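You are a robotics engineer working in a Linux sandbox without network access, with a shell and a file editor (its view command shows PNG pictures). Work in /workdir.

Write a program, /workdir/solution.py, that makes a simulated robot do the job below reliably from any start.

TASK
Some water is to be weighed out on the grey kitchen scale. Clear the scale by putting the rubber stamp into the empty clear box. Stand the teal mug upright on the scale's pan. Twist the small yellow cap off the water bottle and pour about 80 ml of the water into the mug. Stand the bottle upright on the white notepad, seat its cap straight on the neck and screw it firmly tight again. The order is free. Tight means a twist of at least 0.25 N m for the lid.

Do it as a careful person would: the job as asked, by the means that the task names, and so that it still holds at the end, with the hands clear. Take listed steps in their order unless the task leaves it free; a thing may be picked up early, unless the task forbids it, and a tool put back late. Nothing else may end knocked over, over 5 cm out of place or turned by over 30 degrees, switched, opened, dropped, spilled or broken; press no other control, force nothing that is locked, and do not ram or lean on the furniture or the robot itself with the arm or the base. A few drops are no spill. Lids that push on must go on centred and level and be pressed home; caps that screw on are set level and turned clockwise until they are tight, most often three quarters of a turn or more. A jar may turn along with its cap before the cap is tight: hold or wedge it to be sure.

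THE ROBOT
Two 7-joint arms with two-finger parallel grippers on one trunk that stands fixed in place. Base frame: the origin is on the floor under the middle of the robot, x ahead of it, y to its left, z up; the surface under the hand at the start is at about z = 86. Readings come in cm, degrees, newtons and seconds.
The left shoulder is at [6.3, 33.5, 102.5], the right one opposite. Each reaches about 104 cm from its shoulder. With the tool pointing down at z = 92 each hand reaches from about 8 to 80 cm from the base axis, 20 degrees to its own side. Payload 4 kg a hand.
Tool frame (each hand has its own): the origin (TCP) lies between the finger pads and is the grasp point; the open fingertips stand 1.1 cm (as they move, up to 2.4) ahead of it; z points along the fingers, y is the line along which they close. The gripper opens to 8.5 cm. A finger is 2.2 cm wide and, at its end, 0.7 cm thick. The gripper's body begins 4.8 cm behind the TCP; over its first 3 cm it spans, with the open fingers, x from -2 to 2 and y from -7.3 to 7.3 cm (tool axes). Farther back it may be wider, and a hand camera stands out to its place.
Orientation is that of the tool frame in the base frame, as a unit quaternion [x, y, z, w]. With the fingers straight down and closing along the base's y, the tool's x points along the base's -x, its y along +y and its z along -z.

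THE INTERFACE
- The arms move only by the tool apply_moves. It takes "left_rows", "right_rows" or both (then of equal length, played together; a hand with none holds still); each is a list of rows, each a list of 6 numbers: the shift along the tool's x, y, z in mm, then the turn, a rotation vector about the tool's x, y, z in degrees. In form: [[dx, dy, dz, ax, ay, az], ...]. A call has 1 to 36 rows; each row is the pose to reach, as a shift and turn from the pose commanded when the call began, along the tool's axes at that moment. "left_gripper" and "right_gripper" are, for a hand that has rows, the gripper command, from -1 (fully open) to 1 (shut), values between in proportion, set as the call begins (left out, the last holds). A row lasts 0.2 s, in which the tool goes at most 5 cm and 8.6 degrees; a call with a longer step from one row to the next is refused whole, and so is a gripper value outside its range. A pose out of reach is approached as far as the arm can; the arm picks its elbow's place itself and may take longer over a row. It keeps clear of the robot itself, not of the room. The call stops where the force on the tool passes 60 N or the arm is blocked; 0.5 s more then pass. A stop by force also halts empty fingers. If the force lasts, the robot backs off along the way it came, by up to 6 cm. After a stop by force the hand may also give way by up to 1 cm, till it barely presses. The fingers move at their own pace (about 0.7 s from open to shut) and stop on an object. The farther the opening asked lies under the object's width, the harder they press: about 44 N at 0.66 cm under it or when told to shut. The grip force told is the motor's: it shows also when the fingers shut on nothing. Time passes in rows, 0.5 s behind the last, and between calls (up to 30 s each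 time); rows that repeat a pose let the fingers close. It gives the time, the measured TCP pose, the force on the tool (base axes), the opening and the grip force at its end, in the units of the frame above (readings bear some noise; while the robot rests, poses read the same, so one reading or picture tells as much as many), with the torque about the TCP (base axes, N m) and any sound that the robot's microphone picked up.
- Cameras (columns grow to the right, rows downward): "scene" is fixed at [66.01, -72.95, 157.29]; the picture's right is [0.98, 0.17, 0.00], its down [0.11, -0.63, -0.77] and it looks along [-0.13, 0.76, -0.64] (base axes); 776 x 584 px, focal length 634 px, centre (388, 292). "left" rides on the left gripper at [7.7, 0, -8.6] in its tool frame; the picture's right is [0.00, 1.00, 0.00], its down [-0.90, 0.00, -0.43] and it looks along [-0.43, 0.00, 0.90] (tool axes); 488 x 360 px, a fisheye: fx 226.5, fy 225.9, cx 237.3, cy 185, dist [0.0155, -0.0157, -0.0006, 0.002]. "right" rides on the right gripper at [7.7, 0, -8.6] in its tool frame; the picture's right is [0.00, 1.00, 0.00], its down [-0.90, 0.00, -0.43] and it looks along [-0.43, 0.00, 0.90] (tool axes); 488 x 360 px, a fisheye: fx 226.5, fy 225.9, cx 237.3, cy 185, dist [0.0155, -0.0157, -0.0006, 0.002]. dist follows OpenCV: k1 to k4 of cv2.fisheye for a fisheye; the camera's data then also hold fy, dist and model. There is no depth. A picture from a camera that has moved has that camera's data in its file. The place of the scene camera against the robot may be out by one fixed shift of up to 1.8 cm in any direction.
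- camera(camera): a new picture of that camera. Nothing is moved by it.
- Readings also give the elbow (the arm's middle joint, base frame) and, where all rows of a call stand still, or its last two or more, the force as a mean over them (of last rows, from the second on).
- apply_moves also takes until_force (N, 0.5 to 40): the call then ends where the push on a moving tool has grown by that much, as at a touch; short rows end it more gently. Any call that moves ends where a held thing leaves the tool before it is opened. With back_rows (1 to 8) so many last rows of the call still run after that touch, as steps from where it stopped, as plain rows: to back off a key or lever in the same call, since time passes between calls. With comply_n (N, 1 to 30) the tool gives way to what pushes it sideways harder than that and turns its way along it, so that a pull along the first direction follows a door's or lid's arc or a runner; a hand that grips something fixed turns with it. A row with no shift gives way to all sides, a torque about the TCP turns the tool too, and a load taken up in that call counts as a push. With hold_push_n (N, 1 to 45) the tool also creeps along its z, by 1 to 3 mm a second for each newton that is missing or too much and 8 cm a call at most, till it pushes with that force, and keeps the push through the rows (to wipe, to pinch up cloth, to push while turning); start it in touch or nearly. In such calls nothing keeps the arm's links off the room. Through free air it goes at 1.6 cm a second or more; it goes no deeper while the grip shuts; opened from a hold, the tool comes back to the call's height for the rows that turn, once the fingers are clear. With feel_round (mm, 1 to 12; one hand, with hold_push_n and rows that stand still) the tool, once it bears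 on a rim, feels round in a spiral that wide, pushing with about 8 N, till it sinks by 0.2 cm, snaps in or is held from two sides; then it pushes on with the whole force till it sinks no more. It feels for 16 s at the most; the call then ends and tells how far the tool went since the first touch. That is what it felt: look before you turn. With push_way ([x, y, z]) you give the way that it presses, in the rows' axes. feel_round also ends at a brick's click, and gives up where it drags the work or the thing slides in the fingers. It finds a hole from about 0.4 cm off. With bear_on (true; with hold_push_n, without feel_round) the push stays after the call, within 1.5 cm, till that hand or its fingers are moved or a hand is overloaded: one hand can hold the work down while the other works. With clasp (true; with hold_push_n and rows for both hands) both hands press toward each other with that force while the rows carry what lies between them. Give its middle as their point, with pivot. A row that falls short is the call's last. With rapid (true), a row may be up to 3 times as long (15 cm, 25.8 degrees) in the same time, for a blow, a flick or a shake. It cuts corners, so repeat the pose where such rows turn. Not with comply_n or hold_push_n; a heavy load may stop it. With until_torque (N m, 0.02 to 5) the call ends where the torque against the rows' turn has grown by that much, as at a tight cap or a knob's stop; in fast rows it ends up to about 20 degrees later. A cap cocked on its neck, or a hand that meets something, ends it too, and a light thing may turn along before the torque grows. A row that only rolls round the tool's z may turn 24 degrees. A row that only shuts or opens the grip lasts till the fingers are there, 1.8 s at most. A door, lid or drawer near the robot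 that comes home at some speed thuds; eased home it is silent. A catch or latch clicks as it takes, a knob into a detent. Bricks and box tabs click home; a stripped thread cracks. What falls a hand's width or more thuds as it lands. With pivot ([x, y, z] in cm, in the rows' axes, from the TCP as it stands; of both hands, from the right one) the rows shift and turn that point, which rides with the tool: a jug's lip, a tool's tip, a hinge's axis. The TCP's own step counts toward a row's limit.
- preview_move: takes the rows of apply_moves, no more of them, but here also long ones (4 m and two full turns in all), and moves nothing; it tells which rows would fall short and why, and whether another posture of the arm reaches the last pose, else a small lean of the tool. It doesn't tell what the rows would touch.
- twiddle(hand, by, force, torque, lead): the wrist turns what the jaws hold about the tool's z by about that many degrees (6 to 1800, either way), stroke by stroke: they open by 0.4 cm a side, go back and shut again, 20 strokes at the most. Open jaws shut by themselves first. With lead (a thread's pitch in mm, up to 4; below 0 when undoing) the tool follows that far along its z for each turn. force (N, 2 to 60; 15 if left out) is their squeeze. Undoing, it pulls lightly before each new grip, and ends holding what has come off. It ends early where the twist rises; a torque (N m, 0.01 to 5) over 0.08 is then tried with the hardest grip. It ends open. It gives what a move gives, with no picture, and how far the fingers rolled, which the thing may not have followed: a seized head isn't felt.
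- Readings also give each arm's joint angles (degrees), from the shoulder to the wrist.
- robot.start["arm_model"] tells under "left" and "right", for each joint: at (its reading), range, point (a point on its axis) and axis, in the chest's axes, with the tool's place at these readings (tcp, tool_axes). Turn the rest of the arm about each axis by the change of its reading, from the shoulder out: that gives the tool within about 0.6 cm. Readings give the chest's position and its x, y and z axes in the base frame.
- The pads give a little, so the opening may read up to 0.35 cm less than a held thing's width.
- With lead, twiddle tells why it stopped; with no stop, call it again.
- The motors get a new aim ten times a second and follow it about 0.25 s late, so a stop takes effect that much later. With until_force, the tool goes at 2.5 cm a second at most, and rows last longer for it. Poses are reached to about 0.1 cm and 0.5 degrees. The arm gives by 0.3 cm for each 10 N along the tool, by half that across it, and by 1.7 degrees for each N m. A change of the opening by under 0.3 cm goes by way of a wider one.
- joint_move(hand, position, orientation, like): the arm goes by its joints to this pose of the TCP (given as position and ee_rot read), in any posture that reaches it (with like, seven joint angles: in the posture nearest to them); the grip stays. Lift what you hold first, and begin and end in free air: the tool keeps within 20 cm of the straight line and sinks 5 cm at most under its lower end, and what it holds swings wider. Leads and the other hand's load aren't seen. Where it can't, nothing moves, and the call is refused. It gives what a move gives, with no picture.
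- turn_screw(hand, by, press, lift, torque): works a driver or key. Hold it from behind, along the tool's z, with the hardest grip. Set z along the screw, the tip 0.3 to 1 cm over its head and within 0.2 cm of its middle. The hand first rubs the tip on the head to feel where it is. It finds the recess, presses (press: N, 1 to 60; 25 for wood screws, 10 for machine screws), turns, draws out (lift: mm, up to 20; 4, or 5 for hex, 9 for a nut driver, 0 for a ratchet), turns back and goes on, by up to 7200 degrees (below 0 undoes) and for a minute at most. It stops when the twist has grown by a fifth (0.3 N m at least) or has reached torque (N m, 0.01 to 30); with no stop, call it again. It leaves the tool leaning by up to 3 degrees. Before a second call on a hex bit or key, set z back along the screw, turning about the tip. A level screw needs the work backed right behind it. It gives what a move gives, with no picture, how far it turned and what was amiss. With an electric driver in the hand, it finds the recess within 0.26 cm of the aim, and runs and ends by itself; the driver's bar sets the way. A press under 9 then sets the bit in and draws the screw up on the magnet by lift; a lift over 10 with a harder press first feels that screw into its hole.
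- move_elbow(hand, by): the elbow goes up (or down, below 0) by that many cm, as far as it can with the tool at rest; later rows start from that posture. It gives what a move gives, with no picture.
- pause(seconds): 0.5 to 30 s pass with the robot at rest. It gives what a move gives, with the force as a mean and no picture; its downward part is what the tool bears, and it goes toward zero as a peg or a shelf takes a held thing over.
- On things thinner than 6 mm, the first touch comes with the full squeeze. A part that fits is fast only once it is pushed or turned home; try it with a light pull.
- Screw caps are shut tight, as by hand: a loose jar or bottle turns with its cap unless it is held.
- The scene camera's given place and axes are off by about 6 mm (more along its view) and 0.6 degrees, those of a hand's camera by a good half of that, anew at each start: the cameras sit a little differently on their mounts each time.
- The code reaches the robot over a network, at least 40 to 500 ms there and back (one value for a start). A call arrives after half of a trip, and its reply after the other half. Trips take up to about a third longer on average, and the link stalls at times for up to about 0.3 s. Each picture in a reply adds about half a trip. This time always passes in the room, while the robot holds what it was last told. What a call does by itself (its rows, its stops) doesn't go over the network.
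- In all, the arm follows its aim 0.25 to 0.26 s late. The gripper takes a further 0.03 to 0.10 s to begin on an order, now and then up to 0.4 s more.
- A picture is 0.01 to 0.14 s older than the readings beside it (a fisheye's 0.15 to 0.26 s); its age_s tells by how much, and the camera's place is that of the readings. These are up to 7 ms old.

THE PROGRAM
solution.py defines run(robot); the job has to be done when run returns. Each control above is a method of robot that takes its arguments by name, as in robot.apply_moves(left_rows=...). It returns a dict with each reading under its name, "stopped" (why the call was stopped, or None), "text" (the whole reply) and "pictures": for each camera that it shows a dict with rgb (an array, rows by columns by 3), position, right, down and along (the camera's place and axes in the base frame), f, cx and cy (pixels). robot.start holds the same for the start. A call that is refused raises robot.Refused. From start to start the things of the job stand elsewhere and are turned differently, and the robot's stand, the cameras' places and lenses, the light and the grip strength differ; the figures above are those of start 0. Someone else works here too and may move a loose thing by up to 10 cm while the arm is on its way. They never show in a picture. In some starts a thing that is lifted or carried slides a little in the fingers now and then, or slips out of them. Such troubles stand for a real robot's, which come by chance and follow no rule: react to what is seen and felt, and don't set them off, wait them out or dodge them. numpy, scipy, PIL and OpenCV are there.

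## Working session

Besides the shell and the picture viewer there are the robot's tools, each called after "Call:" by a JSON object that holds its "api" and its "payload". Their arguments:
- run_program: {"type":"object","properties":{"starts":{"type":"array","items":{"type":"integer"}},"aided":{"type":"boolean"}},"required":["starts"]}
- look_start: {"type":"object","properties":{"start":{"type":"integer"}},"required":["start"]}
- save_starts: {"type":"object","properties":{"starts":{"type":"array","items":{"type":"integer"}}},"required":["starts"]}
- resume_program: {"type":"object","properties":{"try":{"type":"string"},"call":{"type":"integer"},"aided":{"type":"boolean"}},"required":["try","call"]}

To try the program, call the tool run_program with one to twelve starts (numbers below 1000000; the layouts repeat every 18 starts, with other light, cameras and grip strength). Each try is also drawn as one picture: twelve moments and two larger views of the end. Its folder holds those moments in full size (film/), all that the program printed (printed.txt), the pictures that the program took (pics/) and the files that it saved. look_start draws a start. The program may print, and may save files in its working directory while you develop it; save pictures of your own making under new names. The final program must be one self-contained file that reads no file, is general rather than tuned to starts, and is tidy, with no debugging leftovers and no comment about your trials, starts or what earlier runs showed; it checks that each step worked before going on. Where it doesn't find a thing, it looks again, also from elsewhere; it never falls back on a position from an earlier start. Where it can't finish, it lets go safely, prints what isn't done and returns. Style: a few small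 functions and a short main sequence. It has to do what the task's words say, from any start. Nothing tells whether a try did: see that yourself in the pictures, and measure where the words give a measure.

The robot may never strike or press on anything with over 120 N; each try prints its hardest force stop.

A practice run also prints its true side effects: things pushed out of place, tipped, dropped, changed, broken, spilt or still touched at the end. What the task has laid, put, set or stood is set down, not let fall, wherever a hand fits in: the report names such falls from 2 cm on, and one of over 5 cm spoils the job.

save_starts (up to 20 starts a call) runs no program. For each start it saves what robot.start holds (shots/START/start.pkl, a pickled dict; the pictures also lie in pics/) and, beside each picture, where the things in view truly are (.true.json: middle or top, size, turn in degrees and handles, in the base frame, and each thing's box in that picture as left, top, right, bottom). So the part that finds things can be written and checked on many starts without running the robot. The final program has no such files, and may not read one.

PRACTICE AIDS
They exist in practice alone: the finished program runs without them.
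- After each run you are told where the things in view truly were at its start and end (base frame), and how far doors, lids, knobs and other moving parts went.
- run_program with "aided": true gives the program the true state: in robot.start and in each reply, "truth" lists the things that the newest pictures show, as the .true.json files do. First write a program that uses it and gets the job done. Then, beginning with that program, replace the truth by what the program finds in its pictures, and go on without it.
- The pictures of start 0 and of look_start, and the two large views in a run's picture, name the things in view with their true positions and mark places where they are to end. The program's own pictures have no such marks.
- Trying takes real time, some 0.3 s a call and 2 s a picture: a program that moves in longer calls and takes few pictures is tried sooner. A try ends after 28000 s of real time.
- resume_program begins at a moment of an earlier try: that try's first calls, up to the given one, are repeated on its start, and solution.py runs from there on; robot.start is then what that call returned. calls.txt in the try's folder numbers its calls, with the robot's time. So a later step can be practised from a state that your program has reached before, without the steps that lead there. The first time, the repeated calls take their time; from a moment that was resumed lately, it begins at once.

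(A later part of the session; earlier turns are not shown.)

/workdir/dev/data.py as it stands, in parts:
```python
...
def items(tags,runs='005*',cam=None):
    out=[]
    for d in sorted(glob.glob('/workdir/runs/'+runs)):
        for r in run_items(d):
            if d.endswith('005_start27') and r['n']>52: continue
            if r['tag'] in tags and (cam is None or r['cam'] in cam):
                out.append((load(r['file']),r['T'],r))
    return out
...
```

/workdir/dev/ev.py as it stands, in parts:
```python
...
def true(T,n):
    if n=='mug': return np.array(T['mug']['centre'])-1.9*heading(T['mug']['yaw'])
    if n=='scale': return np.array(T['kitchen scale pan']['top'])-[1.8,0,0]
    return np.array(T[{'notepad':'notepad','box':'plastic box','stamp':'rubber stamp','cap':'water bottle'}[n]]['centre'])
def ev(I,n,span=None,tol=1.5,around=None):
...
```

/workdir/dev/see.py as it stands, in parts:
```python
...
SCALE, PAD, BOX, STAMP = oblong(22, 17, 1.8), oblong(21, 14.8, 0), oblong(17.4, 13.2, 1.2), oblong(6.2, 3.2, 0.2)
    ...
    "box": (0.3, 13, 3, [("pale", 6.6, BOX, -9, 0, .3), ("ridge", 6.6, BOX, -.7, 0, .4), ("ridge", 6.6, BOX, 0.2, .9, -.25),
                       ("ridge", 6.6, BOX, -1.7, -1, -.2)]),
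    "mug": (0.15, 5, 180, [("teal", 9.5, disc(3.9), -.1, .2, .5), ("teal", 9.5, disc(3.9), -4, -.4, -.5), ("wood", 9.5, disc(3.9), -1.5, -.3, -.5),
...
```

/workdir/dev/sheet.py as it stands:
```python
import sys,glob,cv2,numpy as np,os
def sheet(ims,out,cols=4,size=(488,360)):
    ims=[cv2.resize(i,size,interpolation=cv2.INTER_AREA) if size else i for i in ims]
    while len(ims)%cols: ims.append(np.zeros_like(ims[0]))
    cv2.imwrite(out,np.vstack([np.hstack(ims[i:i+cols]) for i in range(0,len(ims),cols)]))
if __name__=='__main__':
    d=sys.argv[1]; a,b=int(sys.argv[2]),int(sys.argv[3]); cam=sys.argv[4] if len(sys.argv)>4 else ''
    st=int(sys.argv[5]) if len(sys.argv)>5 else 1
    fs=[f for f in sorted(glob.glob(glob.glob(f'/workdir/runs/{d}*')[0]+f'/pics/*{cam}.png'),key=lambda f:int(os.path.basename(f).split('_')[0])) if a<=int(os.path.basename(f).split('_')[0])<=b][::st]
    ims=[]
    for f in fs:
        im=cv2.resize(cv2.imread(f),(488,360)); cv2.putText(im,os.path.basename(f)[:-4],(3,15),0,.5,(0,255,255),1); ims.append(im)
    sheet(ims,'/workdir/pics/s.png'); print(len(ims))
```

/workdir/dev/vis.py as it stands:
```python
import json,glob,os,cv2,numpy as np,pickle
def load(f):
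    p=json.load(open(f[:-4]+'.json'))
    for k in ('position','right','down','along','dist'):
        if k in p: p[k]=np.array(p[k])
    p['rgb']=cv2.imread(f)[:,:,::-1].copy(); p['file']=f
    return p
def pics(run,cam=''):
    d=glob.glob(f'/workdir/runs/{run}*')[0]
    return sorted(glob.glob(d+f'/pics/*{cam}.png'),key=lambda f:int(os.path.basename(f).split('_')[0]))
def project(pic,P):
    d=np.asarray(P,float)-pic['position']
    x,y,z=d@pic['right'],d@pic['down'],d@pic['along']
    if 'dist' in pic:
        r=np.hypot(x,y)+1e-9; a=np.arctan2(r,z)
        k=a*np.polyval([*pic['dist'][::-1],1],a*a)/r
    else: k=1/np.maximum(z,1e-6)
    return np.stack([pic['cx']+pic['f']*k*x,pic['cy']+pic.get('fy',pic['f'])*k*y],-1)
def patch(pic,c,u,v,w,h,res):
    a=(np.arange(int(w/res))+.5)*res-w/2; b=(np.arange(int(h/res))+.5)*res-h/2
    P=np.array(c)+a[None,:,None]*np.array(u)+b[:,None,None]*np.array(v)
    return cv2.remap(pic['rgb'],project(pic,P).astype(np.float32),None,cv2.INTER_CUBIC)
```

View /workdir/pics/s1.png

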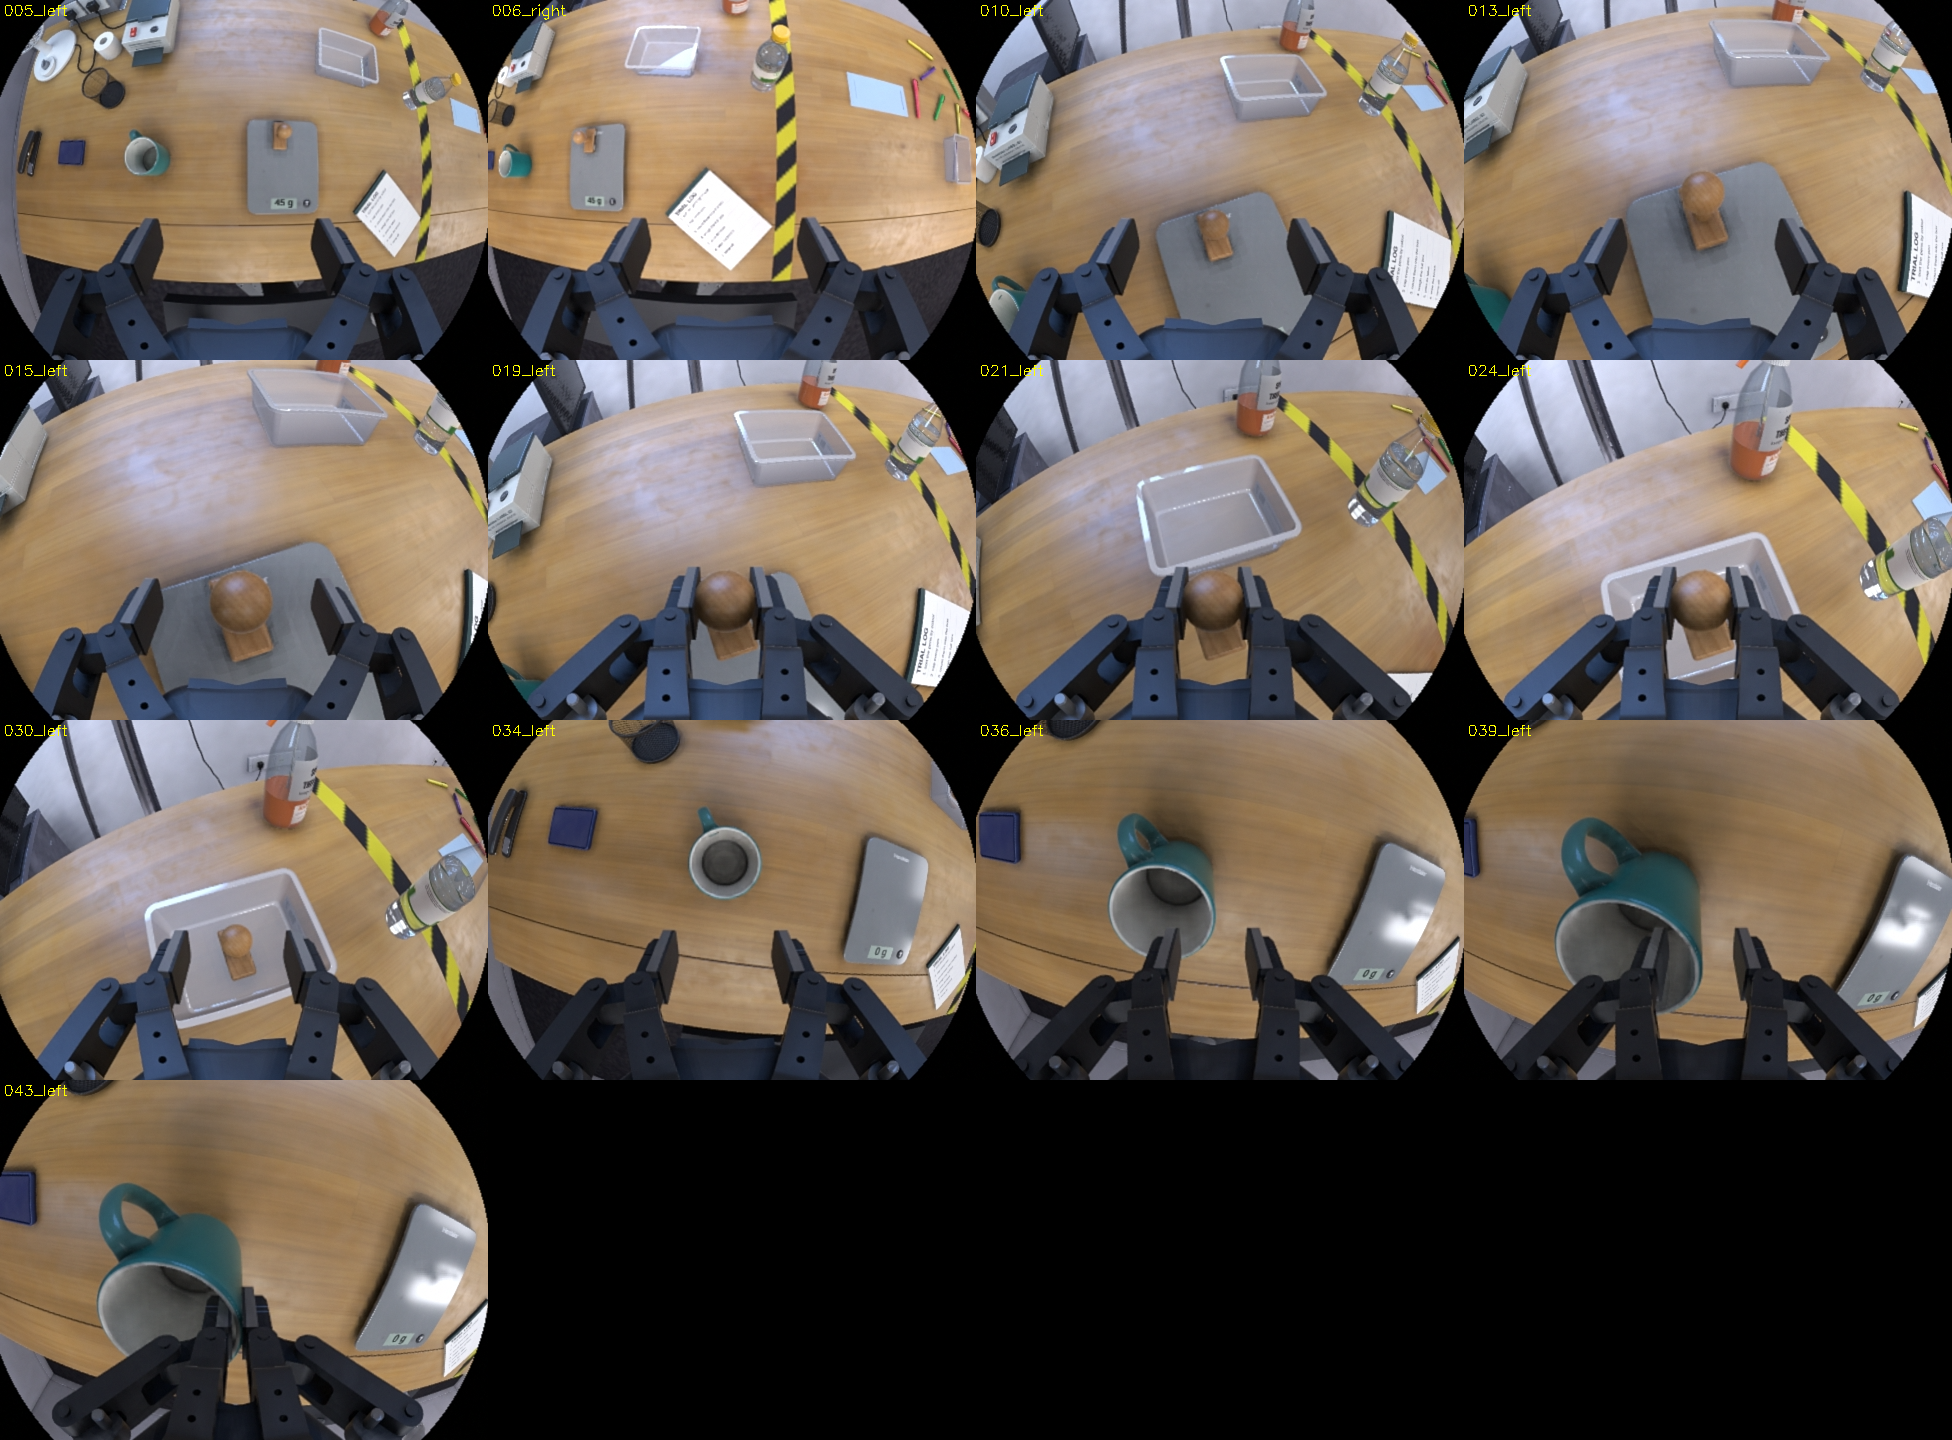

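View /workdir/pics/s.png

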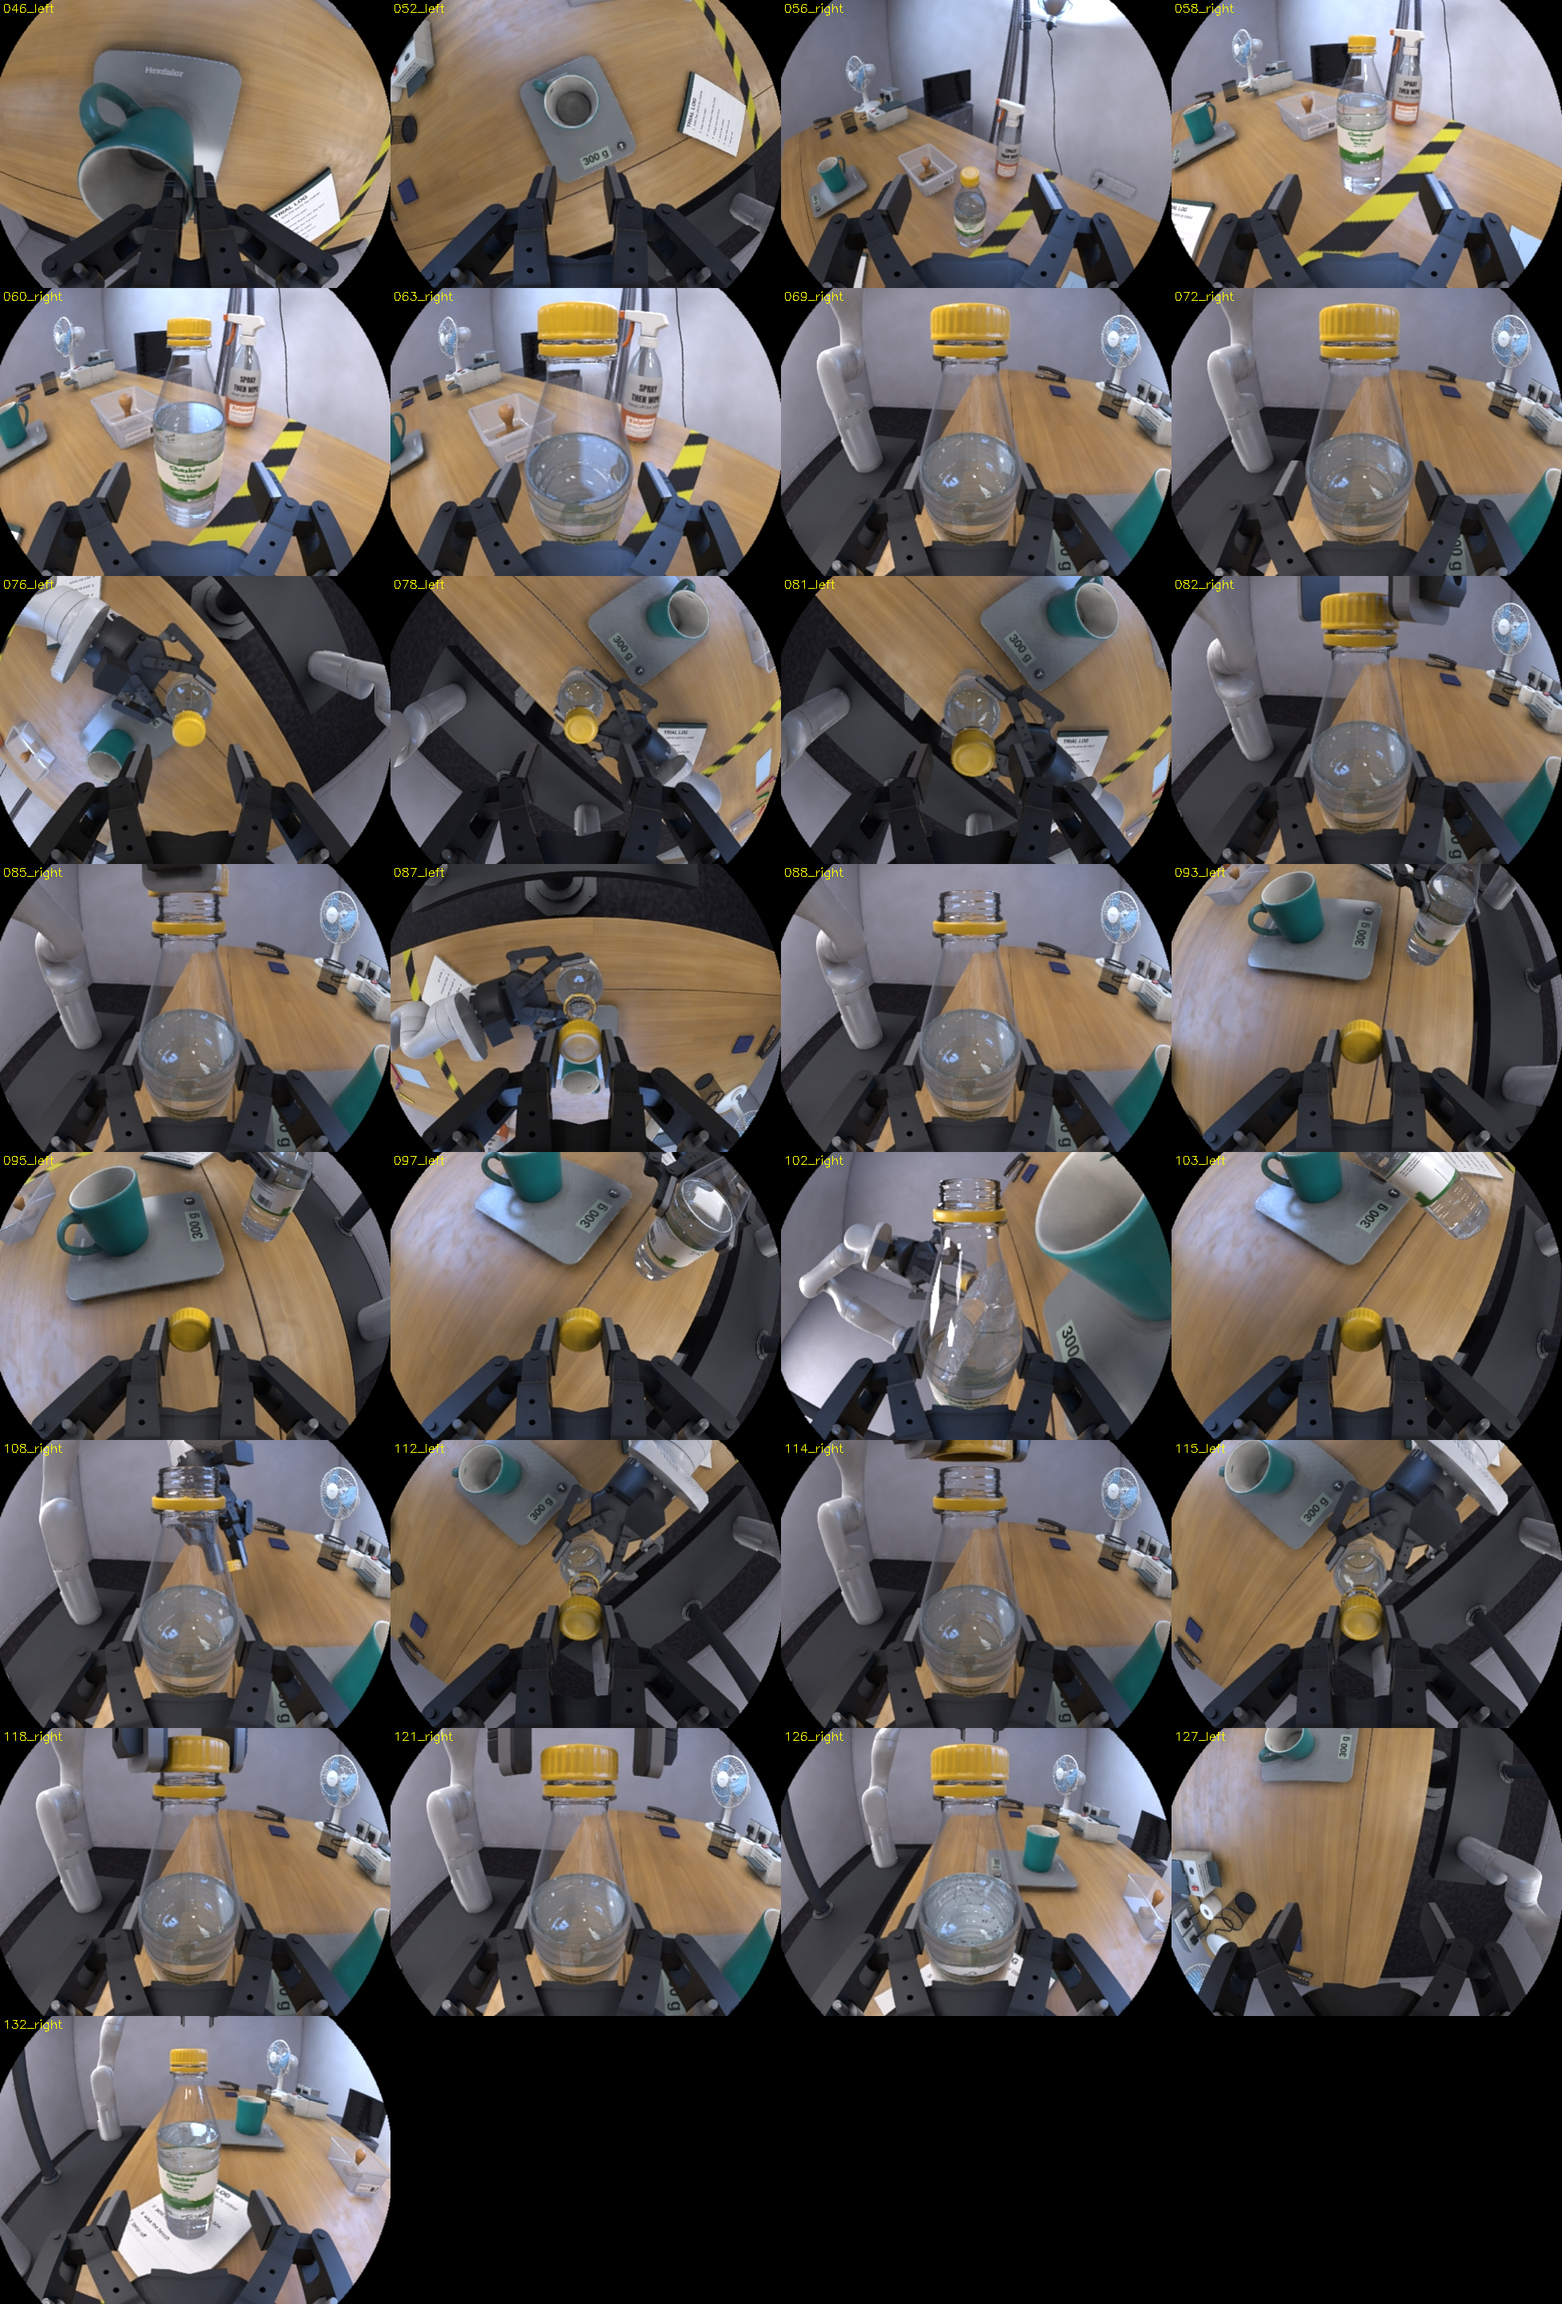

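```bash
cd /workdir/dev; python3 - <<'E'
import re
s=open('see.py').read()
s=s.replace('''("ridge", 6.6, BOX, -1.7, -1, -.2)]),''','''("ridge", 6.6, BOX, -1.7, -1, -.2), ("white", 6.6, BOX, -9, -1, -.4)]),''')
open('see.py','w').write(s)
E
cat > ev2.py <<'E'
from ev import *
for n,tags,span in (('stamp',['stamp hover','stamp near','stamp at'],10),('box',['survey','stamp hover','stamp up','box near','box over','box done'],14),('mug',['mug hover','mug near','mug at'],12),('cap',['bottle above','bottle pre','cap a','cap b'],12),('scale',['stamp hover','mug hover','mug up','mug done','display'],12)):
    for t in tags:
        print(t,end=': '); ev(items([t]),n,(span,span),2)
E
sed -i 's/10 if n==.stamp. else None/(10,10) if n=="stamp" else None/' ev.py; python3 ev2.py
```

```text
stamp hover: stamp 8 / 8 score [1.42 1.49 1.49 1.49] 1.5 err 0.37 0.72 t 0.04
stamp near: stamp 8 / 8 score [1.37 1.4  1.44 1.45] 1.45 err 0.45 0.6 t 0.04
stamp at: stamp 8 / 8 score [1.33 1.34 1.41 1.43] 1.43 err 0.4 0.82 t 0.03
survey: box 22 / 24 score [0.66 0.66 0.68 0.68] 0.78 err 0.67 1.89 t 0.16
     BAD 005_s24:007_scene 0.94 3.8 [ 87.2 -19.5]
     BAD 005_s29:007_scene 0.95 2.8 [ 82.6 -12.2]
stamp hover: box 8 / 8 score [0.63 0.67 0.72 0.78] 0.79 err 0.45 0.81 t 0.14
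stamp up: box 8 / 8 score [0.68 0.68 0.71 0.74] 0.76 err 0.45 0.81 t 0.16
box near: box 8 / 8 score [0.72 0.74 0.74 0.75] 0.76 err 0.45 0.57 t 0.15
box over: box 6 / 8 score [0.39 0.39 0.41 0.42] 0.42 err 0.45 0.57 t 0.15
     BAD 005_s21:024_left 0.37 11.6 [105.6   3.8]
     BAD 005_s24:023_left 0.38 14.6 [101.  -13.8]
box done: box 8 / 8 score [0.57 0.58 0.59 0.64] 0.65 err 0.41 0.57 t 0.14
mug hover: mug 8 / 8 score [0.63 0.65 0.72 0.73] 0.74 err 0.29 0.47 t 0.02
mug near: mug 8 / 8 score [0.19 0.23 0.35 0.47] 0.48 err 0.4 1.45 t 0.01
mug at: mug 8 / 8 score [0.19 0.2  0.2  0.27] 0.3 err 0.41 0.71 t 0.02
bottle above: cap 8 / 8 score [0.65 0.68 0.78 0.88] 0.88 err 0.64 1.02 t 0.01
bottle pre: cap 2 / 8 score [0.64 0.64] 0.64 err 0.32 0.45 t 0.01
     BAD 005_s19:057_right 0.63 2.8 [ 39.4 -31.3]
     BAD 005_s21:060_right 0.26 11.1 [ 56.1 -27.8]
     BAD 005_s22:059_right 0.57 4.0 [ 80.1 -29.8]
     BAD 005_s24:058_right 0.63 5.8 [ 49.4 -29.7]
     BAD 005_s27:058_right 0.46 11.6 [76.2 -5. ]
     BAD 005_s29:061_right 0.12 11.0 [ 39.5 -23.3]
cap a: cap 7 / 7 score [0.97 0.98 0.98 0.98] 0.98 err 0.28 0.72 t 0.01
cap b: cap 7 / 7 score [0.49 0.66 0.69 0.79] 0.79 err 0.4 0.85 t 0.01
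stamp hover: scale 4 / 8 score [0.74 0.78 0.79 0.8 ] 0.78 err 0.35 0.65 t 0.27
     BAD 005_s18:010_left 0.53 12.6 [71.55 11.4 ]
     BAD 005_s21:011_left 0.54 12.6 [71.55  6.4 ]
     BAD 005_s24:011_left 0.54 7.3 [71.3  5.7]
     BAD 005_s29:011_left 0.55 9.8 [63.75  5.35]
mug hover: scale 8 / 8 score [0.59 0.66 0.77 0.79] 0.84 err 0.4 0.76 t 0.24
mug up: scale 5 / 8 score [0.34 0.55 0.6  0.6 ] 0.6 err 0.4 0.5 t 0.24
     BAD 005_s19:042_left 0.5 8.1 [50.9   6.05]
     BAD 005_s21:044_left 0.38 4.4 [55.1   3.95]
     BAD 005_s29:045_left 0.21 15.4 [43.1 16.9]
mug done: scale 8 / 8 score [0.82 0.85 0.85 0.88] 0.88 err 0.35 0.72 t 0.27
display: scale 21 / 21 score [0.6  0.62 0.62 0.62] 0.69 err 0.4 0.76 t 0.25
```

```bash
cd /workdir; for d in runs/005_start{18,19,21,22,24,28,29}; do echo $d; grep "rel.* lid" $d/printed.txt | cut -c1-100; done; cat runs/007*/printed.txt | cut -c1-150 | head -50; cat dev/e6.py
```

```text
runs/005_start18
   rel 67 129.5 lid [0.11 0.01 1.72] tilt 0 gap 3.16 39.4
   rel 69 131.4 lid [0.15 0.   1.81] tilt 0 gap 3.16 39.6
   rel 73 138.0 lid [ 0.13 -0.05  1.73] tilt 20 gap 3.16 39.6
   rel 75 139.6 lid [ 0.09 -0.02  1.75] tilt 40 gap 3.16 39.3
   rel 77 141.1 lid [0.13 0.05 1.75] tilt 45 gap 3.16 39.1
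   rel 79 143.2 lid [0.08 0.06 1.76] tilt 35 gap 3.16 39.5
   rel 89 163.9 lid [0.11 0.03 1.76] tilt 0 gap 3.16 40.1
   rel 91 165.7 lid [ 0.06 -0.07  1.77] tilt 0 gap 3.16 39.3
runs/005_start19
   rel 67 125.0 lid [-0.09 -0.03  1.57] tilt 0 gap 3.12 48.1
   rel 69 126.8 lid [-0.02 -0.05  1.65] tilt 0 gap 3.12 47.7
   rel 73 132.8 lid [-0.02 -0.07  1.54] tilt 20 gap 3.12 47.9
   rel 75 134.3 lid [-0.03  0.02  1.55] tilt 40 gap 3.12 47.4
   rel 77 135.7 lid [0.06 0.   1.62] tilt 45 gap 3.12 47.8
   rel 79 137.7 lid [0.01 0.03 1.6 ] tilt 35 gap 3.12 48.3
   rel 89 157.4 lid [-0.03 -0.05  1.65] tilt 0 gap 3.12 48.3
   rel 91 159.0 lid [0.01 0.   1.61] tilt 0 gap 3.12 47.1
runs/005_start21
   rel 67 155.2 lid [0.06 0.02 1.55] tilt 0 gap 3.08 49.0
   rel 69 157.8 lid [ 0.01 -0.04  1.54] tilt 0 gap 3.08 48.8
   rel 73 165.2 lid [-0.04  0.02  1.61] tilt 21 gap 3.08 48.6
   rel 75 167.1 lid [-0.04  0.03  1.59] tilt 41 gap 3.08 49.2
   rel 77 170.1 lid [ 0.05 -0.03  1.56] tilt 46 gap 3.08 48.7
   rel 79 173.0 lid [-0.02 -0.04  1.6 ] tilt 36 gap 3.08 48.4
   rel 89 196.9 lid [ 0.01 -0.05  1.54] tilt 1 gap 3.08 48.5
   rel 91 198.9 lid [0.02 0.08 1.45] tilt 0 gap 3.08 49.1
runs/005_start22
   rel 67 135.7 lid [-0.    0.06  1.87] tilt 1 gap 3.18 43.2
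   rel 69 137.8 lid [-0.02 -0.01  1.83] tilt 1 gap 3.18 43.0
   rel 73 144.5 lid [0.01 0.06 1.9 ] tilt 20 gap 3.18 42.3
   rel 75 146.2 lid [-0.03  0.    1.87] tilt 39 gap 3.12 42.9
   rel 77 147.9 lid [-0.08 -0.04  1.82] tilt 45 gap 3.12 43.2
   rel 79 150.6 lid [-0.02 -0.06  1.91] tilt 34 gap 3.12 42.1
   rel 89 172.3 lid [0.02 0.   1.94] tilt 1 gap 3.12 43.0
   rel 91 174.1 lid [-0.04  0.12  1.8 ] tilt 1 gap 3.12 42.4
runs/005_start24
   rel 67 128.9 lid [0.06 0.02 1.49] tilt 0 gap 3.18 45.8
   rel 69 130.9 lid [0.01 0.04 1.51] tilt 0 gap 3.18 45.6
   rel 73 137.0 lid [-0.    0.    1.47] tilt 20 gap 3.18 46.1
   rel 75 138.5 lid [-0.05 -0.05  1.33] tilt 40 gap 3.18 46.0
   rel 77 140.1 lid [0.09 0.07 1.45] tilt 45 gap 3.18 45.6
   rel 79 142.4 lid [-0.01 -0.09  1.47] tilt 35 gap 3.18 45.7
   rel 89 162.8 lid [-0.01  0.03  1.18] tilt 0 gap 3.18 46.1
   rel 91 164.5 lid [ 0.03  0.01 -1.02] tilt 0 gap 3.0 45.7
runs/005_start28
   rel 67 149.5 lid [ 0.01 -0.01  1.67] tilt 0 gap 3.11 45.1
   rel 69 152.1 lid [0.09 0.05 1.31] tilt 0 gap 3.11 44.4
   rel 73 159.5 lid [ 0.03 -0.03  1.36] tilt 21 gap 3.11 44.6
   rel 75 161.4 lid [0.05 0.03 1.4 ] tilt 40 gap 3.11 44.8
   rel 77 163.6 lid [0.04 0.09 1.32] tilt 45 gap 3.11 44.5
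   rel 79 166.4 lid [ 0.03 -0.06  1.33] tilt 35 gap 3.11 44.1
   rel 89 190.2 lid [ 0.03 -0.01  1.16] tilt 1 gap 3.11 44.7
   rel 91 192.1 lid [ 0.03 -0.    1.13] tilt 1 gap 3.11 44.7
runs/005_start29
   rel 67 159.3 lid [ 0.09 -0.01  1.8 ] tilt 1 gap 3.12 39.9
   rel 69 162.1 lid [0.07 0.03 1.87] tilt 1 gap 3.12 39.7
   rel 73 170.7 lid [ 0.05 -0.    1.83] tilt 21 gap 3.12 40.0
   rel 75 172.6 lid [0.02 0.07 1.85] tilt 41 gap 3.12 39.6
   rel 77 175.1 lid [ 0.03 -0.    1.82] tilt 46 gap 3.12 39.6
   rel 79 178.2 lid [ 0.07 -0.02  1.85] tilt 35 gap 3.12 39.2
   rel 89 203.7 lid [0.06 0.01 1.85] tilt 1 gap 3.12 40.2
   rel 91 206.0 lid [ 0.02 -0.    1.78] tilt 1 gap 3.12 39.9
   rel 2 162.2 lid [0.02 0.01 1.42] tilt 29 gap 3.17 46.2
   rel 3 163.5 lid [ 0.02 -0.05  1.41] tilt 24 gap 3.17 45.8
   rel 4 164.8 lid [0.07 0.   1.27] tilt 18 gap 3.17 45.5
   rel 5 166.1 lid [0.09 0.01 1.28] tilt 12 gap 3.17 45.5
   rel 6 167.4 lid [0.01 0.04 1.31] tilt 6 gap 3.17 45.6
   rel 7 168.7 lid [-0.    0.02  1.12] tilt 0 gap 3.13 45.5
   rel 8 171.4 lid [0.03 0.04 1.05] tilt 0 gap 3.13 45.9
   rel 9 174.1 lid [0.03 0.04 1.05] tilt 0 gap 3.13 46.1
   rel 10 176.8 lid [0.03 0.04 1.05] tilt 0 gap 3.13 45.8
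   rel 11 180.8 lid [ 0.04 -0.03  1.09] tilt 0 gap 3.13 46.0
   rel 12 184.9 lid [-0.03  0.03  1.1 ] tilt 0 gap 3.13 46.3
   rel 13 186.6 lid [0.01 0.03 1.03] tilt 0 gap 3.13 45.8
   rel 14 188.3 lid [-0.03  0.03  1.09] tilt 0 gap 3.13 45.5
   rel 15 190.0 lid [-0.   -0.02  1.11] tilt 0 gap 3.13 45.7
   rel 16 191.8 lid [-0.01  0.01  1.1 ] tilt 0 gap 3.13 45.6
   rel 17 193.6 lid [0.05 0.04 1.05] tilt 35 gap 3.13 45.3
   rel 18 195.4 lid [ 0.   -0.01  1.1 ] tilt 0 gap 3.13 45.9
   rel 19 197.2 lid [ 0.03 -0.05  1.07] tilt 35 gap 3.13 46.3
   rel 20 199.0 lid [0.02 0.06 1.1 ] tilt 0 gap 3.13 45.6
   rel 21 200.8 lid [-0.01  0.01  1.1 ] tilt 35 gap 3.13 45.7
   rel 22 202.6 lid [-0.06  0.02  1.07] tilt 0 gap 3.13 45.3

def job(g):
    g.see("left", "x")
    g.held |= {"water bottle", "lid"}
    p0, R0 = g.aim["left"]
    p1, R1 = np.array([47.4, 23, 114]), tool(-45)
    w = (R0.inv() * R1).as_rotvec()
    for k in range(1, 7):
        g.move("left", p0 + (p1 - p0) * k / 6, R0 * Rot.from_rotvec(w * k / 6), step=1); g.rel("left", "lid")
    for k in range(3):
        g.call("pause", seconds=2); g.rel("left", "lid")
    for k in range(6):
        g.move("left", p1 + [0, 16 * (k % 2 == 0), 0], step=1 if k < 2 else 4); g.rel("left", "lid")
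    for k in range(3):
        g.move("left", p0, R0); g.rel("left", "lid")
        g.move("left", p1, R1); g.rel("left", "lid")
```

```bash
cd /workdir; cut -c1-170 runs/003*/printed.txt | tail -60; ls runs/003*/pics | grep png | tr '\n' ' '; tail -32 dev/e2.py; grep "rel.* mug" runs/005*/printed.txt | cut -c10-120 | awk 'NR%4==3'
```

```text
[0.02, 0.02, -4.12]
58.0 158.3 [0.0, 0.06, -4.2] 58 {'centre': [54.2, 0.3, 92.5], 'yaw': -151.0, 'tilt': 0, 'foot_top_z': [87.8, 97.3]}
59.0 162.4 [0.04, -0.12, -4.12] 58 {'centre': [54.2, 0.3, 92.5], 'yaw': -151.0, 'tilt': 0, 'foot_top_z': [87.8, 97.3]}
60.0 166.5 [0.01, 0.02, -4.05] 59 {'centre': [54.2, 0.3, 92.5], 'yaw': -151.0, 'tilt': 0, 'foot_top_z': [87.8, 97.3]}
61.0 171.1 [-0.1, 0.01, -4.12] 60 {'centre': [54.2, 0.3, 92.5], 'yaw': -151.0, 'tilt': 0, 'foot_top_z': [87.8, 97.3]}
62.0 175.3 [0.06, 0.11, -4.15] 61 {'centre': [54.2, 0.3, 92.5], 'yaw': -151.0, 'tilt': 0, 'foot_top_z': [87.8, 97.3]}
63.0 179.5 [0.03, 0.09, -4.1] 62 {'centre': [54.2, 0.3, 92.5], 'yaw': -151.0, 'tilt': 0, 'foot_top_z': [87.8, 97.3]}
64.0 183.6 [0.06, 0.01, -4.06] 63 {'centre': [54.2, 0.3, 92.5], 'yaw': -151.0, 'tilt': 0, 'foot_top_z': [87.8, 97.3]}
65.0 188.3 [0.02, -0.14, -4.18] 64 {'centre': [54.2, 0.3, 92.5], 'yaw': -151.0, 'tilt': 0, 'foot_top_z': [87.8, 97.3]}
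66.0 192.5 [0.05, 0.01, -4.17] 65 {'centre': [54.2, 0.3, 92.5], 'yaw': -151.0, 'tilt': 0, 'foot_top_z': [87.8, 97.3]}
67.0 196.6 [-0.02, -0.07, -4.07] 66 {'centre': [54.2, 0.3, 92.5], 'yaw': -151.0, 'tilt': 0, 'foot_top_z': [87.8, 97.3]}
68.0 200.8 [0.07, -0.01, -4.14] 67 {'centre': [54.2, 0.3, 92.5], 'yaw': -151.0, 'tilt': 0, 'foot_top_z': [87.8, 97.3]}
69.0 205.5 [-0.03, -0.01, -4.2] 68 {'centre': [54.2, 0.3, 92.5], 'yaw': -151.0, 'tilt': 0, 'foot_top_z': [87.8, 97.3]}
70.0 209.6 [-0.11, -0.14, -3.91] 69 {'centre': [54.2, 0.3, 92.5], 'yaw': -151.0, 'tilt': 0, 'foot_top_z': [87.8, 97.3]}
71.0 213.8 [-0.22, 0.08, -4.02] 70 {'centre': [54.2, 0.3, 92.5], 'yaw': -151.0, 'tilt': 0, 'foot_top_z': [87.8, 97.3]}
72.0 218.0 [0.07, -0.05, -4.17] 71 {'centre': [54.2, 0.3, 92.5], 'yaw': -151.0, 'tilt': 0, 'foot_top_z': [87.8, 97.3]}
73.0 222.6 [0.01, -0.01, -4.2] 72 {'centre': [54.2, 0.3, 92.5], 'yaw': -151.0, 'tilt': 0, 'foot_top_z': [87.8, 97.3]}
74.0 226.7 [0.02, 0.07, -4.26] 73 {'centre': [54.2, 0.3, 92.5], 'yaw': -151.0, 'tilt': 0, 'foot_top_z': [87.8, 97.3]}
75.0 230.9 [0.26, 0.1, -4.1] 74 {'centre': [54.2, 0.3, 92.5], 'yaw': -151.0, 'tilt': 0, 'foot_top_z': [87.8, 97.3]}
76.0 235.1 [0.09, 0.11, -4.2] 75 {'centre': [54.2, 0.3, 92.5], 'yaw': -151.0, 'tilt': 0, 'foot_top_z': [87.8, 97.3]}
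77.0 239.8 [0.06, -0.12, -4.18] 76 {'centre': [54.2, 0.3, 92.5], 'yaw': -151.0, 'tilt': 0, 'foot_top_z': [87.8, 97.3]}
78.0 244.0 [0.0, 0.09, -4.23] 77 {'centre': [54.2, 0.3, 92.5], 'yaw': -151.0, 'tilt': 0, 'foot_top_z': [87.8, 97.3]}
79.0 248.1 [0.02, 0.02, -3.95] 78 {'centre': [54.2, 0.3, 92.5], 'yaw': -151.0, 'tilt': 0, 'foot_top_z': [87.8, 97.3]}
80.0 252.3 [-0.09, -0.01, -3.85] 79 {'centre': [54.2, 0.3, 92.5], 'yaw': -151.0, 'tilt': 0, 'foot_top_z': [87.8, 97.3]}
81.0 257.0 [0.05, 0.16, -3.75] 80 {'centre': [54.2, 0.3, 92.5], 'yaw': -151.0, 'tilt': 0, 'foot_top_z': [87.8, 97.3]}
82.0 261.1 [-0.25, -0.06, -3.48] 81 {'centre': [54.2, 0.3, 92.5], 'yaw': -151.0, 'tilt': 0, 'foot_top_z': [87.8, 97.3]}
83.0 265.3 [-0.18, 0.09, -3.68] 82 {'centre': [54.2, 0.3, 92.5], 'yaw': -151.0, 'tilt': 0, 'foot_top_z': [87.8, 97.3]}
r t 265.3 position=[64.4, -7.51, 99.38] force=[0.2, 0.2, -3.3] torque=[0.08, 0.06, -0.01] finger_gap=5.94 grip_force=43.1 joint angles=[155.2, -61.7, 129.7, 128.6, 22.2, 
[-0.02, 0.02, -3.42]
r t 292.5 position=[34.51, 0.99, 97.07] force=[-0.7, 0.4, -3.2] torque=[-0.03, 0.0, 0.02] finger_gap=5.94 grip_force=42.5 joint angles=[137.8, -85.9, 97.0, 129.2, 10.7, 1
l t 298.6 position=[34.57, 1.1, 113.28] force=[-0.2, 0.3, -0.3] torque=[0.01, 0.02, -0.03] finger_gap=3.14 grip_force=44.7 joint angles=[62.3, 16.2, 21.0, 72.2, -6.0, 93.
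l t 300.1 position=[34.6, 1.01, 110.44] force=[-0.7, -0.9, 0.2] torque=[0.02, 0.03, -0.05] finger_gap=3.14 grip_force=44.6 joint angles=[64.3, 16.4, 23.5, 77.3, -6.8, 87.
{'name': 'water bottle', 'centre': [34.5, 1.2, 96.9], 'size': [6.4, 6.4, 21.3], 'yaw': -104.0, 'tilt': 0, 'foot_top_z': [86.2, 107.6]} {'name': 'lid', 'centre': [34.6, 1.
086_scene.png 090_left.png 098_scene.png 099_right.png 101_left.png 103_left.png 105_left.png 108_left.png 110_left.png 112_left.png 113_right.png 114_scene.png 116_left.png 118_left.png 120_left.png 122_left.png 125_left.png 127_left.png 129_left.png 131_left.png 132_right.png 133_scene.png 135_left.png 137_left.png 139_left.png 141_left.png 143_left.png 146_left.png 148_left.png 150_left.png 151_right.png 152_scene.png 154_left.png 156_left.png 158_left.png 160_left.png 162_left.png 165_left.png 167_left.png 169_left.png 170_right.png 171_scene.png 173_left.png 175_left.png 177_left.png 179_left.png 181_left.png 184_left.png 186_left.png 188_left.png 189_right.png 190_scene.png 192_left.png 194_left.png 196_left.png 198_left.png 200_left.png 203_left.png 205_left.png 207_left.png 208_right.png 209_scene.png 211_left.png 213_left.png 215_left.png 217_left.png 219_left.png 221_left.png 225_left.png 233_left.png 234_right.png     mug = np.array([54.2, 0.4, 97.3]) - 1.9 * heading(-151)
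    yaw = 45; d = heading(yaw + 90)
    def pose(th):
        r = Rot.from_rotvec(-th * heading(yaw), degrees=True) * tool(yaw, 80)
        back = np.interp(th, [0, 30, 60, 70, 90], [10, 5, 2.5, 2, 2])
        up = np.interp(th, [0, 30, 60, 70, 90], [15, 9, 4.5, 3.5, 3.2])
        return mug - back * d + up * UP - r.apply(lip), r
    g.move("right", p + 5 * UP, step=1)
    g.move("right", p + [4, -10, 5], step=1.5)
    g.move("right", *pose(0), step=1.5, turn=4)
    g.call("pause", seconds=10); print(g.now["right_mean force"])
    g.follow("right", [pose(t) for t in np.arange(2, 57, 2)])
    g.look("scene"); g.look("right")
    for th in np.arange(58, 84, 1.0):
        g.follow("right", [pose(th - 0.5), pose(th)])
        g.look("left")
        g.call("pause", seconds=2); g.look("left")
        print(th, g.now["t"], g.now["right_mean force"], T["water bottle"]["tilt"], {k: v for k, v in T["mug"].items() if k not in ("name", "size", "handles")})
        if th % 4 == 0:
            g.look("right"); g.look("scene")
    g.show("r", "right")
    g.follow("right", [pose(t) for t in np.arange(81, -1, -3)])
    g.call("pause", seconds=10); print(g.now["right_mean force"])
    g.look("left")
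    g.move("right", p + [4, -10, 5], R, step=1.5, turn=4)
    g.move("right", p + 5 * UP, step=1)
    g.move("right", p, step=0.5); g.show("r", "right")
    g.move("left", lp + [0, 10, 4], tool(40))
    g.move("left", lp, lR, step=1); g.show("l", "left")
    g.move("left", lp - 3 * UP, lR, step=1); g.show("l", "left")
    g.look("left"); g.look("right")
    print(T["water bottle"], T["lid"])
start18/printed.txt:   rel 37 58.8 mug [ 1.61 -4.27  4.33] tilt 2 gap 0.54 38.6
start19/printed.txt:   rel 37 56.5 mug [ 0.4  -5.29  4.28] tilt 1 gap 0.56 46.8
start21/printed.txt:   rel 37 74.0 mug [-1.35  4.9   3.9 ] tilt 1 gap 0.62 48.0
start22/printed.txt:   rel 37 59.8 mug [-1.41  4.59  3.88] tilt 2 gap 0.63 43.2
start24/printed.txt:   rel 37 57.7 mug [0.3  4.89 4.17] tilt 1 gap 0.71 45.7
start27/printed.txt:   rel 37 55.9 mug [-0.57  5.33  4.05] tilt 2 gap 0.6 45.2
start28/printed.txt:   rel 37 68.0 mug [1.67 4.01 3.9 ] tilt 2 gap 0.63 44.8
start29/printed.txt:   rel 37 75.8 mug [-1.38  4.66  4.17] tilt 2 gap 0.65 40.2
```

```bash
cd /workdir/dev; cat > o1.py <<'E'
from data import *
from sheet import sheet
ims=[]
for f in pics('003','left')[-16:-1]:
    p=load(f); ims.append(patch(p,[45.2,1.5,87.8],[0,-1,0],[-1,0,0],9,5,.04)[:,:,::-1])
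for p,T,r in items(['mug done','tilt']):
    c=np.array(T['kitchen scale pan']['top'])+[-10.4,.5,0]
    ims.append(patch(p,c,[0,-1,0],[-1,0,0],9,5,.04)[:,:,::-1])
for p,T,r in items(['survey'],cam=['left'])[:5]+items(['mug hover'],cam=['left'])[:5]:
    c=np.array(T['kitchen scale pan']['top'])+[-10.4,.5,0]
    ims.append(patch(p,c,[0,-1,0],[-1,0,0],9,5,.04)[:,:,::-1])
sheet(ims,'../pics/s.png',8,None)
E
python3 o1.py; python3 -c "
import PIL;from PIL import ImageFont,features;print(PIL.__version__,features.check('freetype2'))
import cv2;print(cv2.__version__)"
```

```text
12.3.0 True
4.12.0
```

View /workdir/pics/s.png

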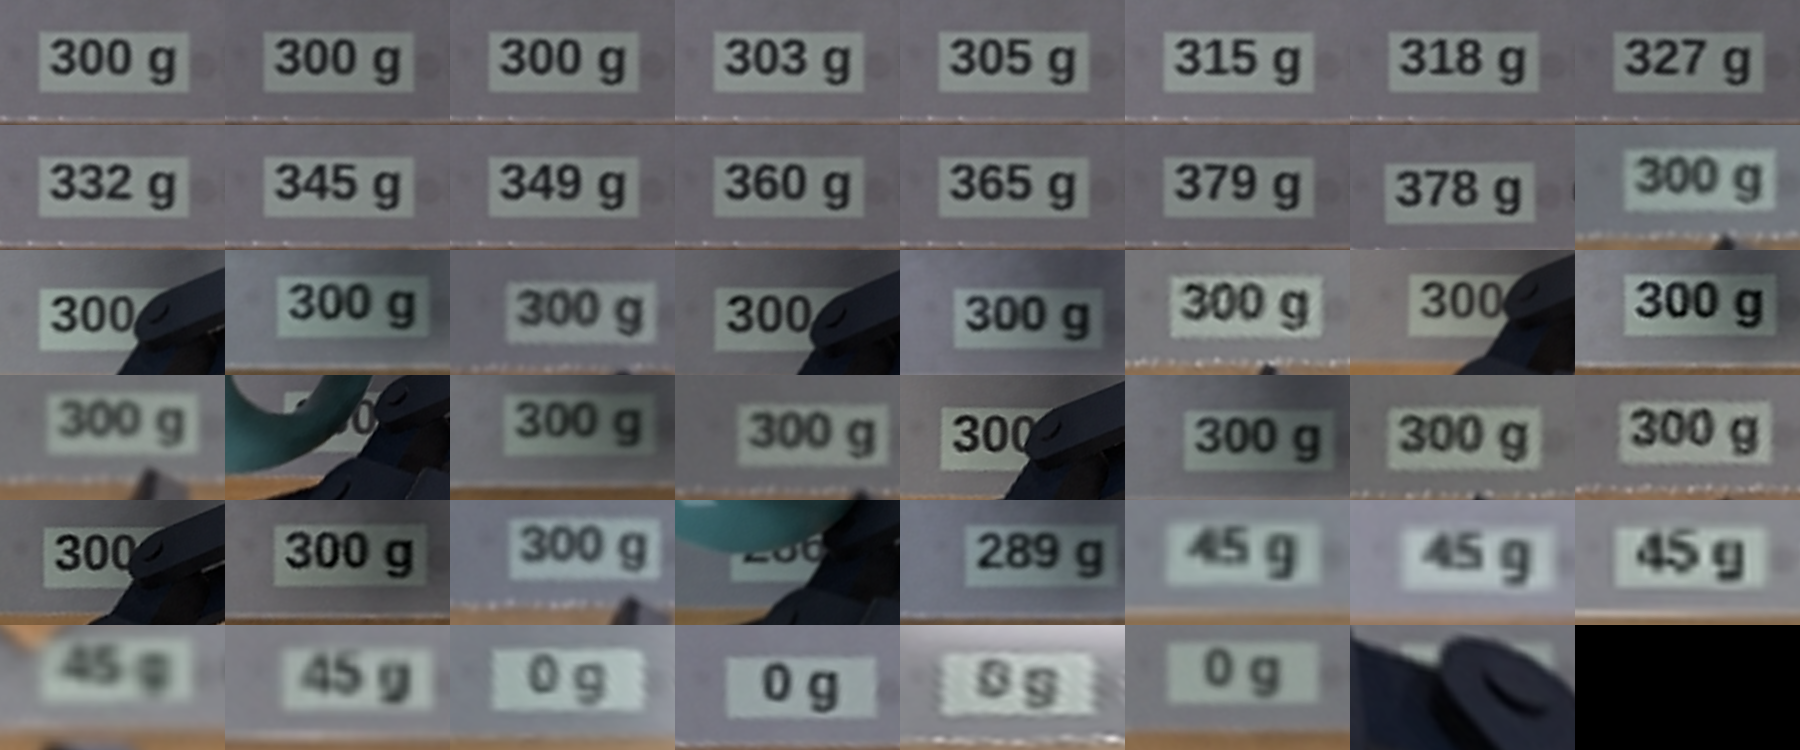

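```bash
cd /workdir/dev; cat > o2.py <<'E'
from data import *
from sheet import sheet
ims=[]
for p,T,r in items(['mug done','display','tilt','back','recap high','pad over'],'005_start29'):
    print(r['tag'],r['cam'],T['mug']['centre'],T['mug']['yaw'],T['mug']['tilt'],T['kitchen scale pan']['top'],r['now']['right_force'],r['now']['right_position'])
    ims.append(p['rgb'][:,:,::-1])
sheet(ims[3:],'../pics/s.png',4,None)
E
python3 o2.py
```

```text
mug done left [54.4, 5.3, 92.5] -148.0 0 [55.8, 6.0, 87.8] [0.8, -0.5, 0.2] [50.22, -54.85, 125.02]
display left [54.4, 5.3, 92.5] -148.0 0 [55.8, 6.0, 87.8] [-0.9, -1.0, 0.9] [34.78, 5.88, 98.18]
display left [54.4, 5.3, 92.5] -148.0 0 [55.8, 6.0, 87.8] [-0.9, -0.8, 0.4] [34.78, 5.89, 98.18]
display left [54.4, 5.3, 92.5] -148.0 0 [55.8, 6.0, 87.8] [-0.3, 0.3, -0.2] [34.78, 5.9, 98.18]
tilt right [54.7, 5.4, 92.5] -147.0 0 [55.8, 6.0, 87.8] [-0.5, 0.6, -4.0] [45.4, 4.36, 97.79]
tilt left [54.7, 5.4, 92.5] -147.0 0 [55.8, 6.0, 87.8] [-0.5, 0.6, -4.0] [45.4, 4.36, 97.79]
back right [54.7, 5.4, 92.5] -147.0 0 [55.8, 6.0, 87.8] [0.3, 0.4, -4.5] [34.76, 5.98, 98.19]
recap high left [54.7, 5.4, 92.5] -147.0 0 [55.8, 6.0, 87.8] [0.0, 1.2, -2.1] [34.85, 5.97, 98.19]
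pad over right [54.7, 5.4, 92.5] -147.0 0 [55.8, 6.0, 87.8] [-0.5, -0.5, -3.8] [37.48, -17.17, 101.39]
pad over left [54.7, 5.4, 92.5] -147.0 0 [55.8, 6.0, 87.8] [-0.5, -0.5, -3.8] [37.48, -17.17, 101.39]
```

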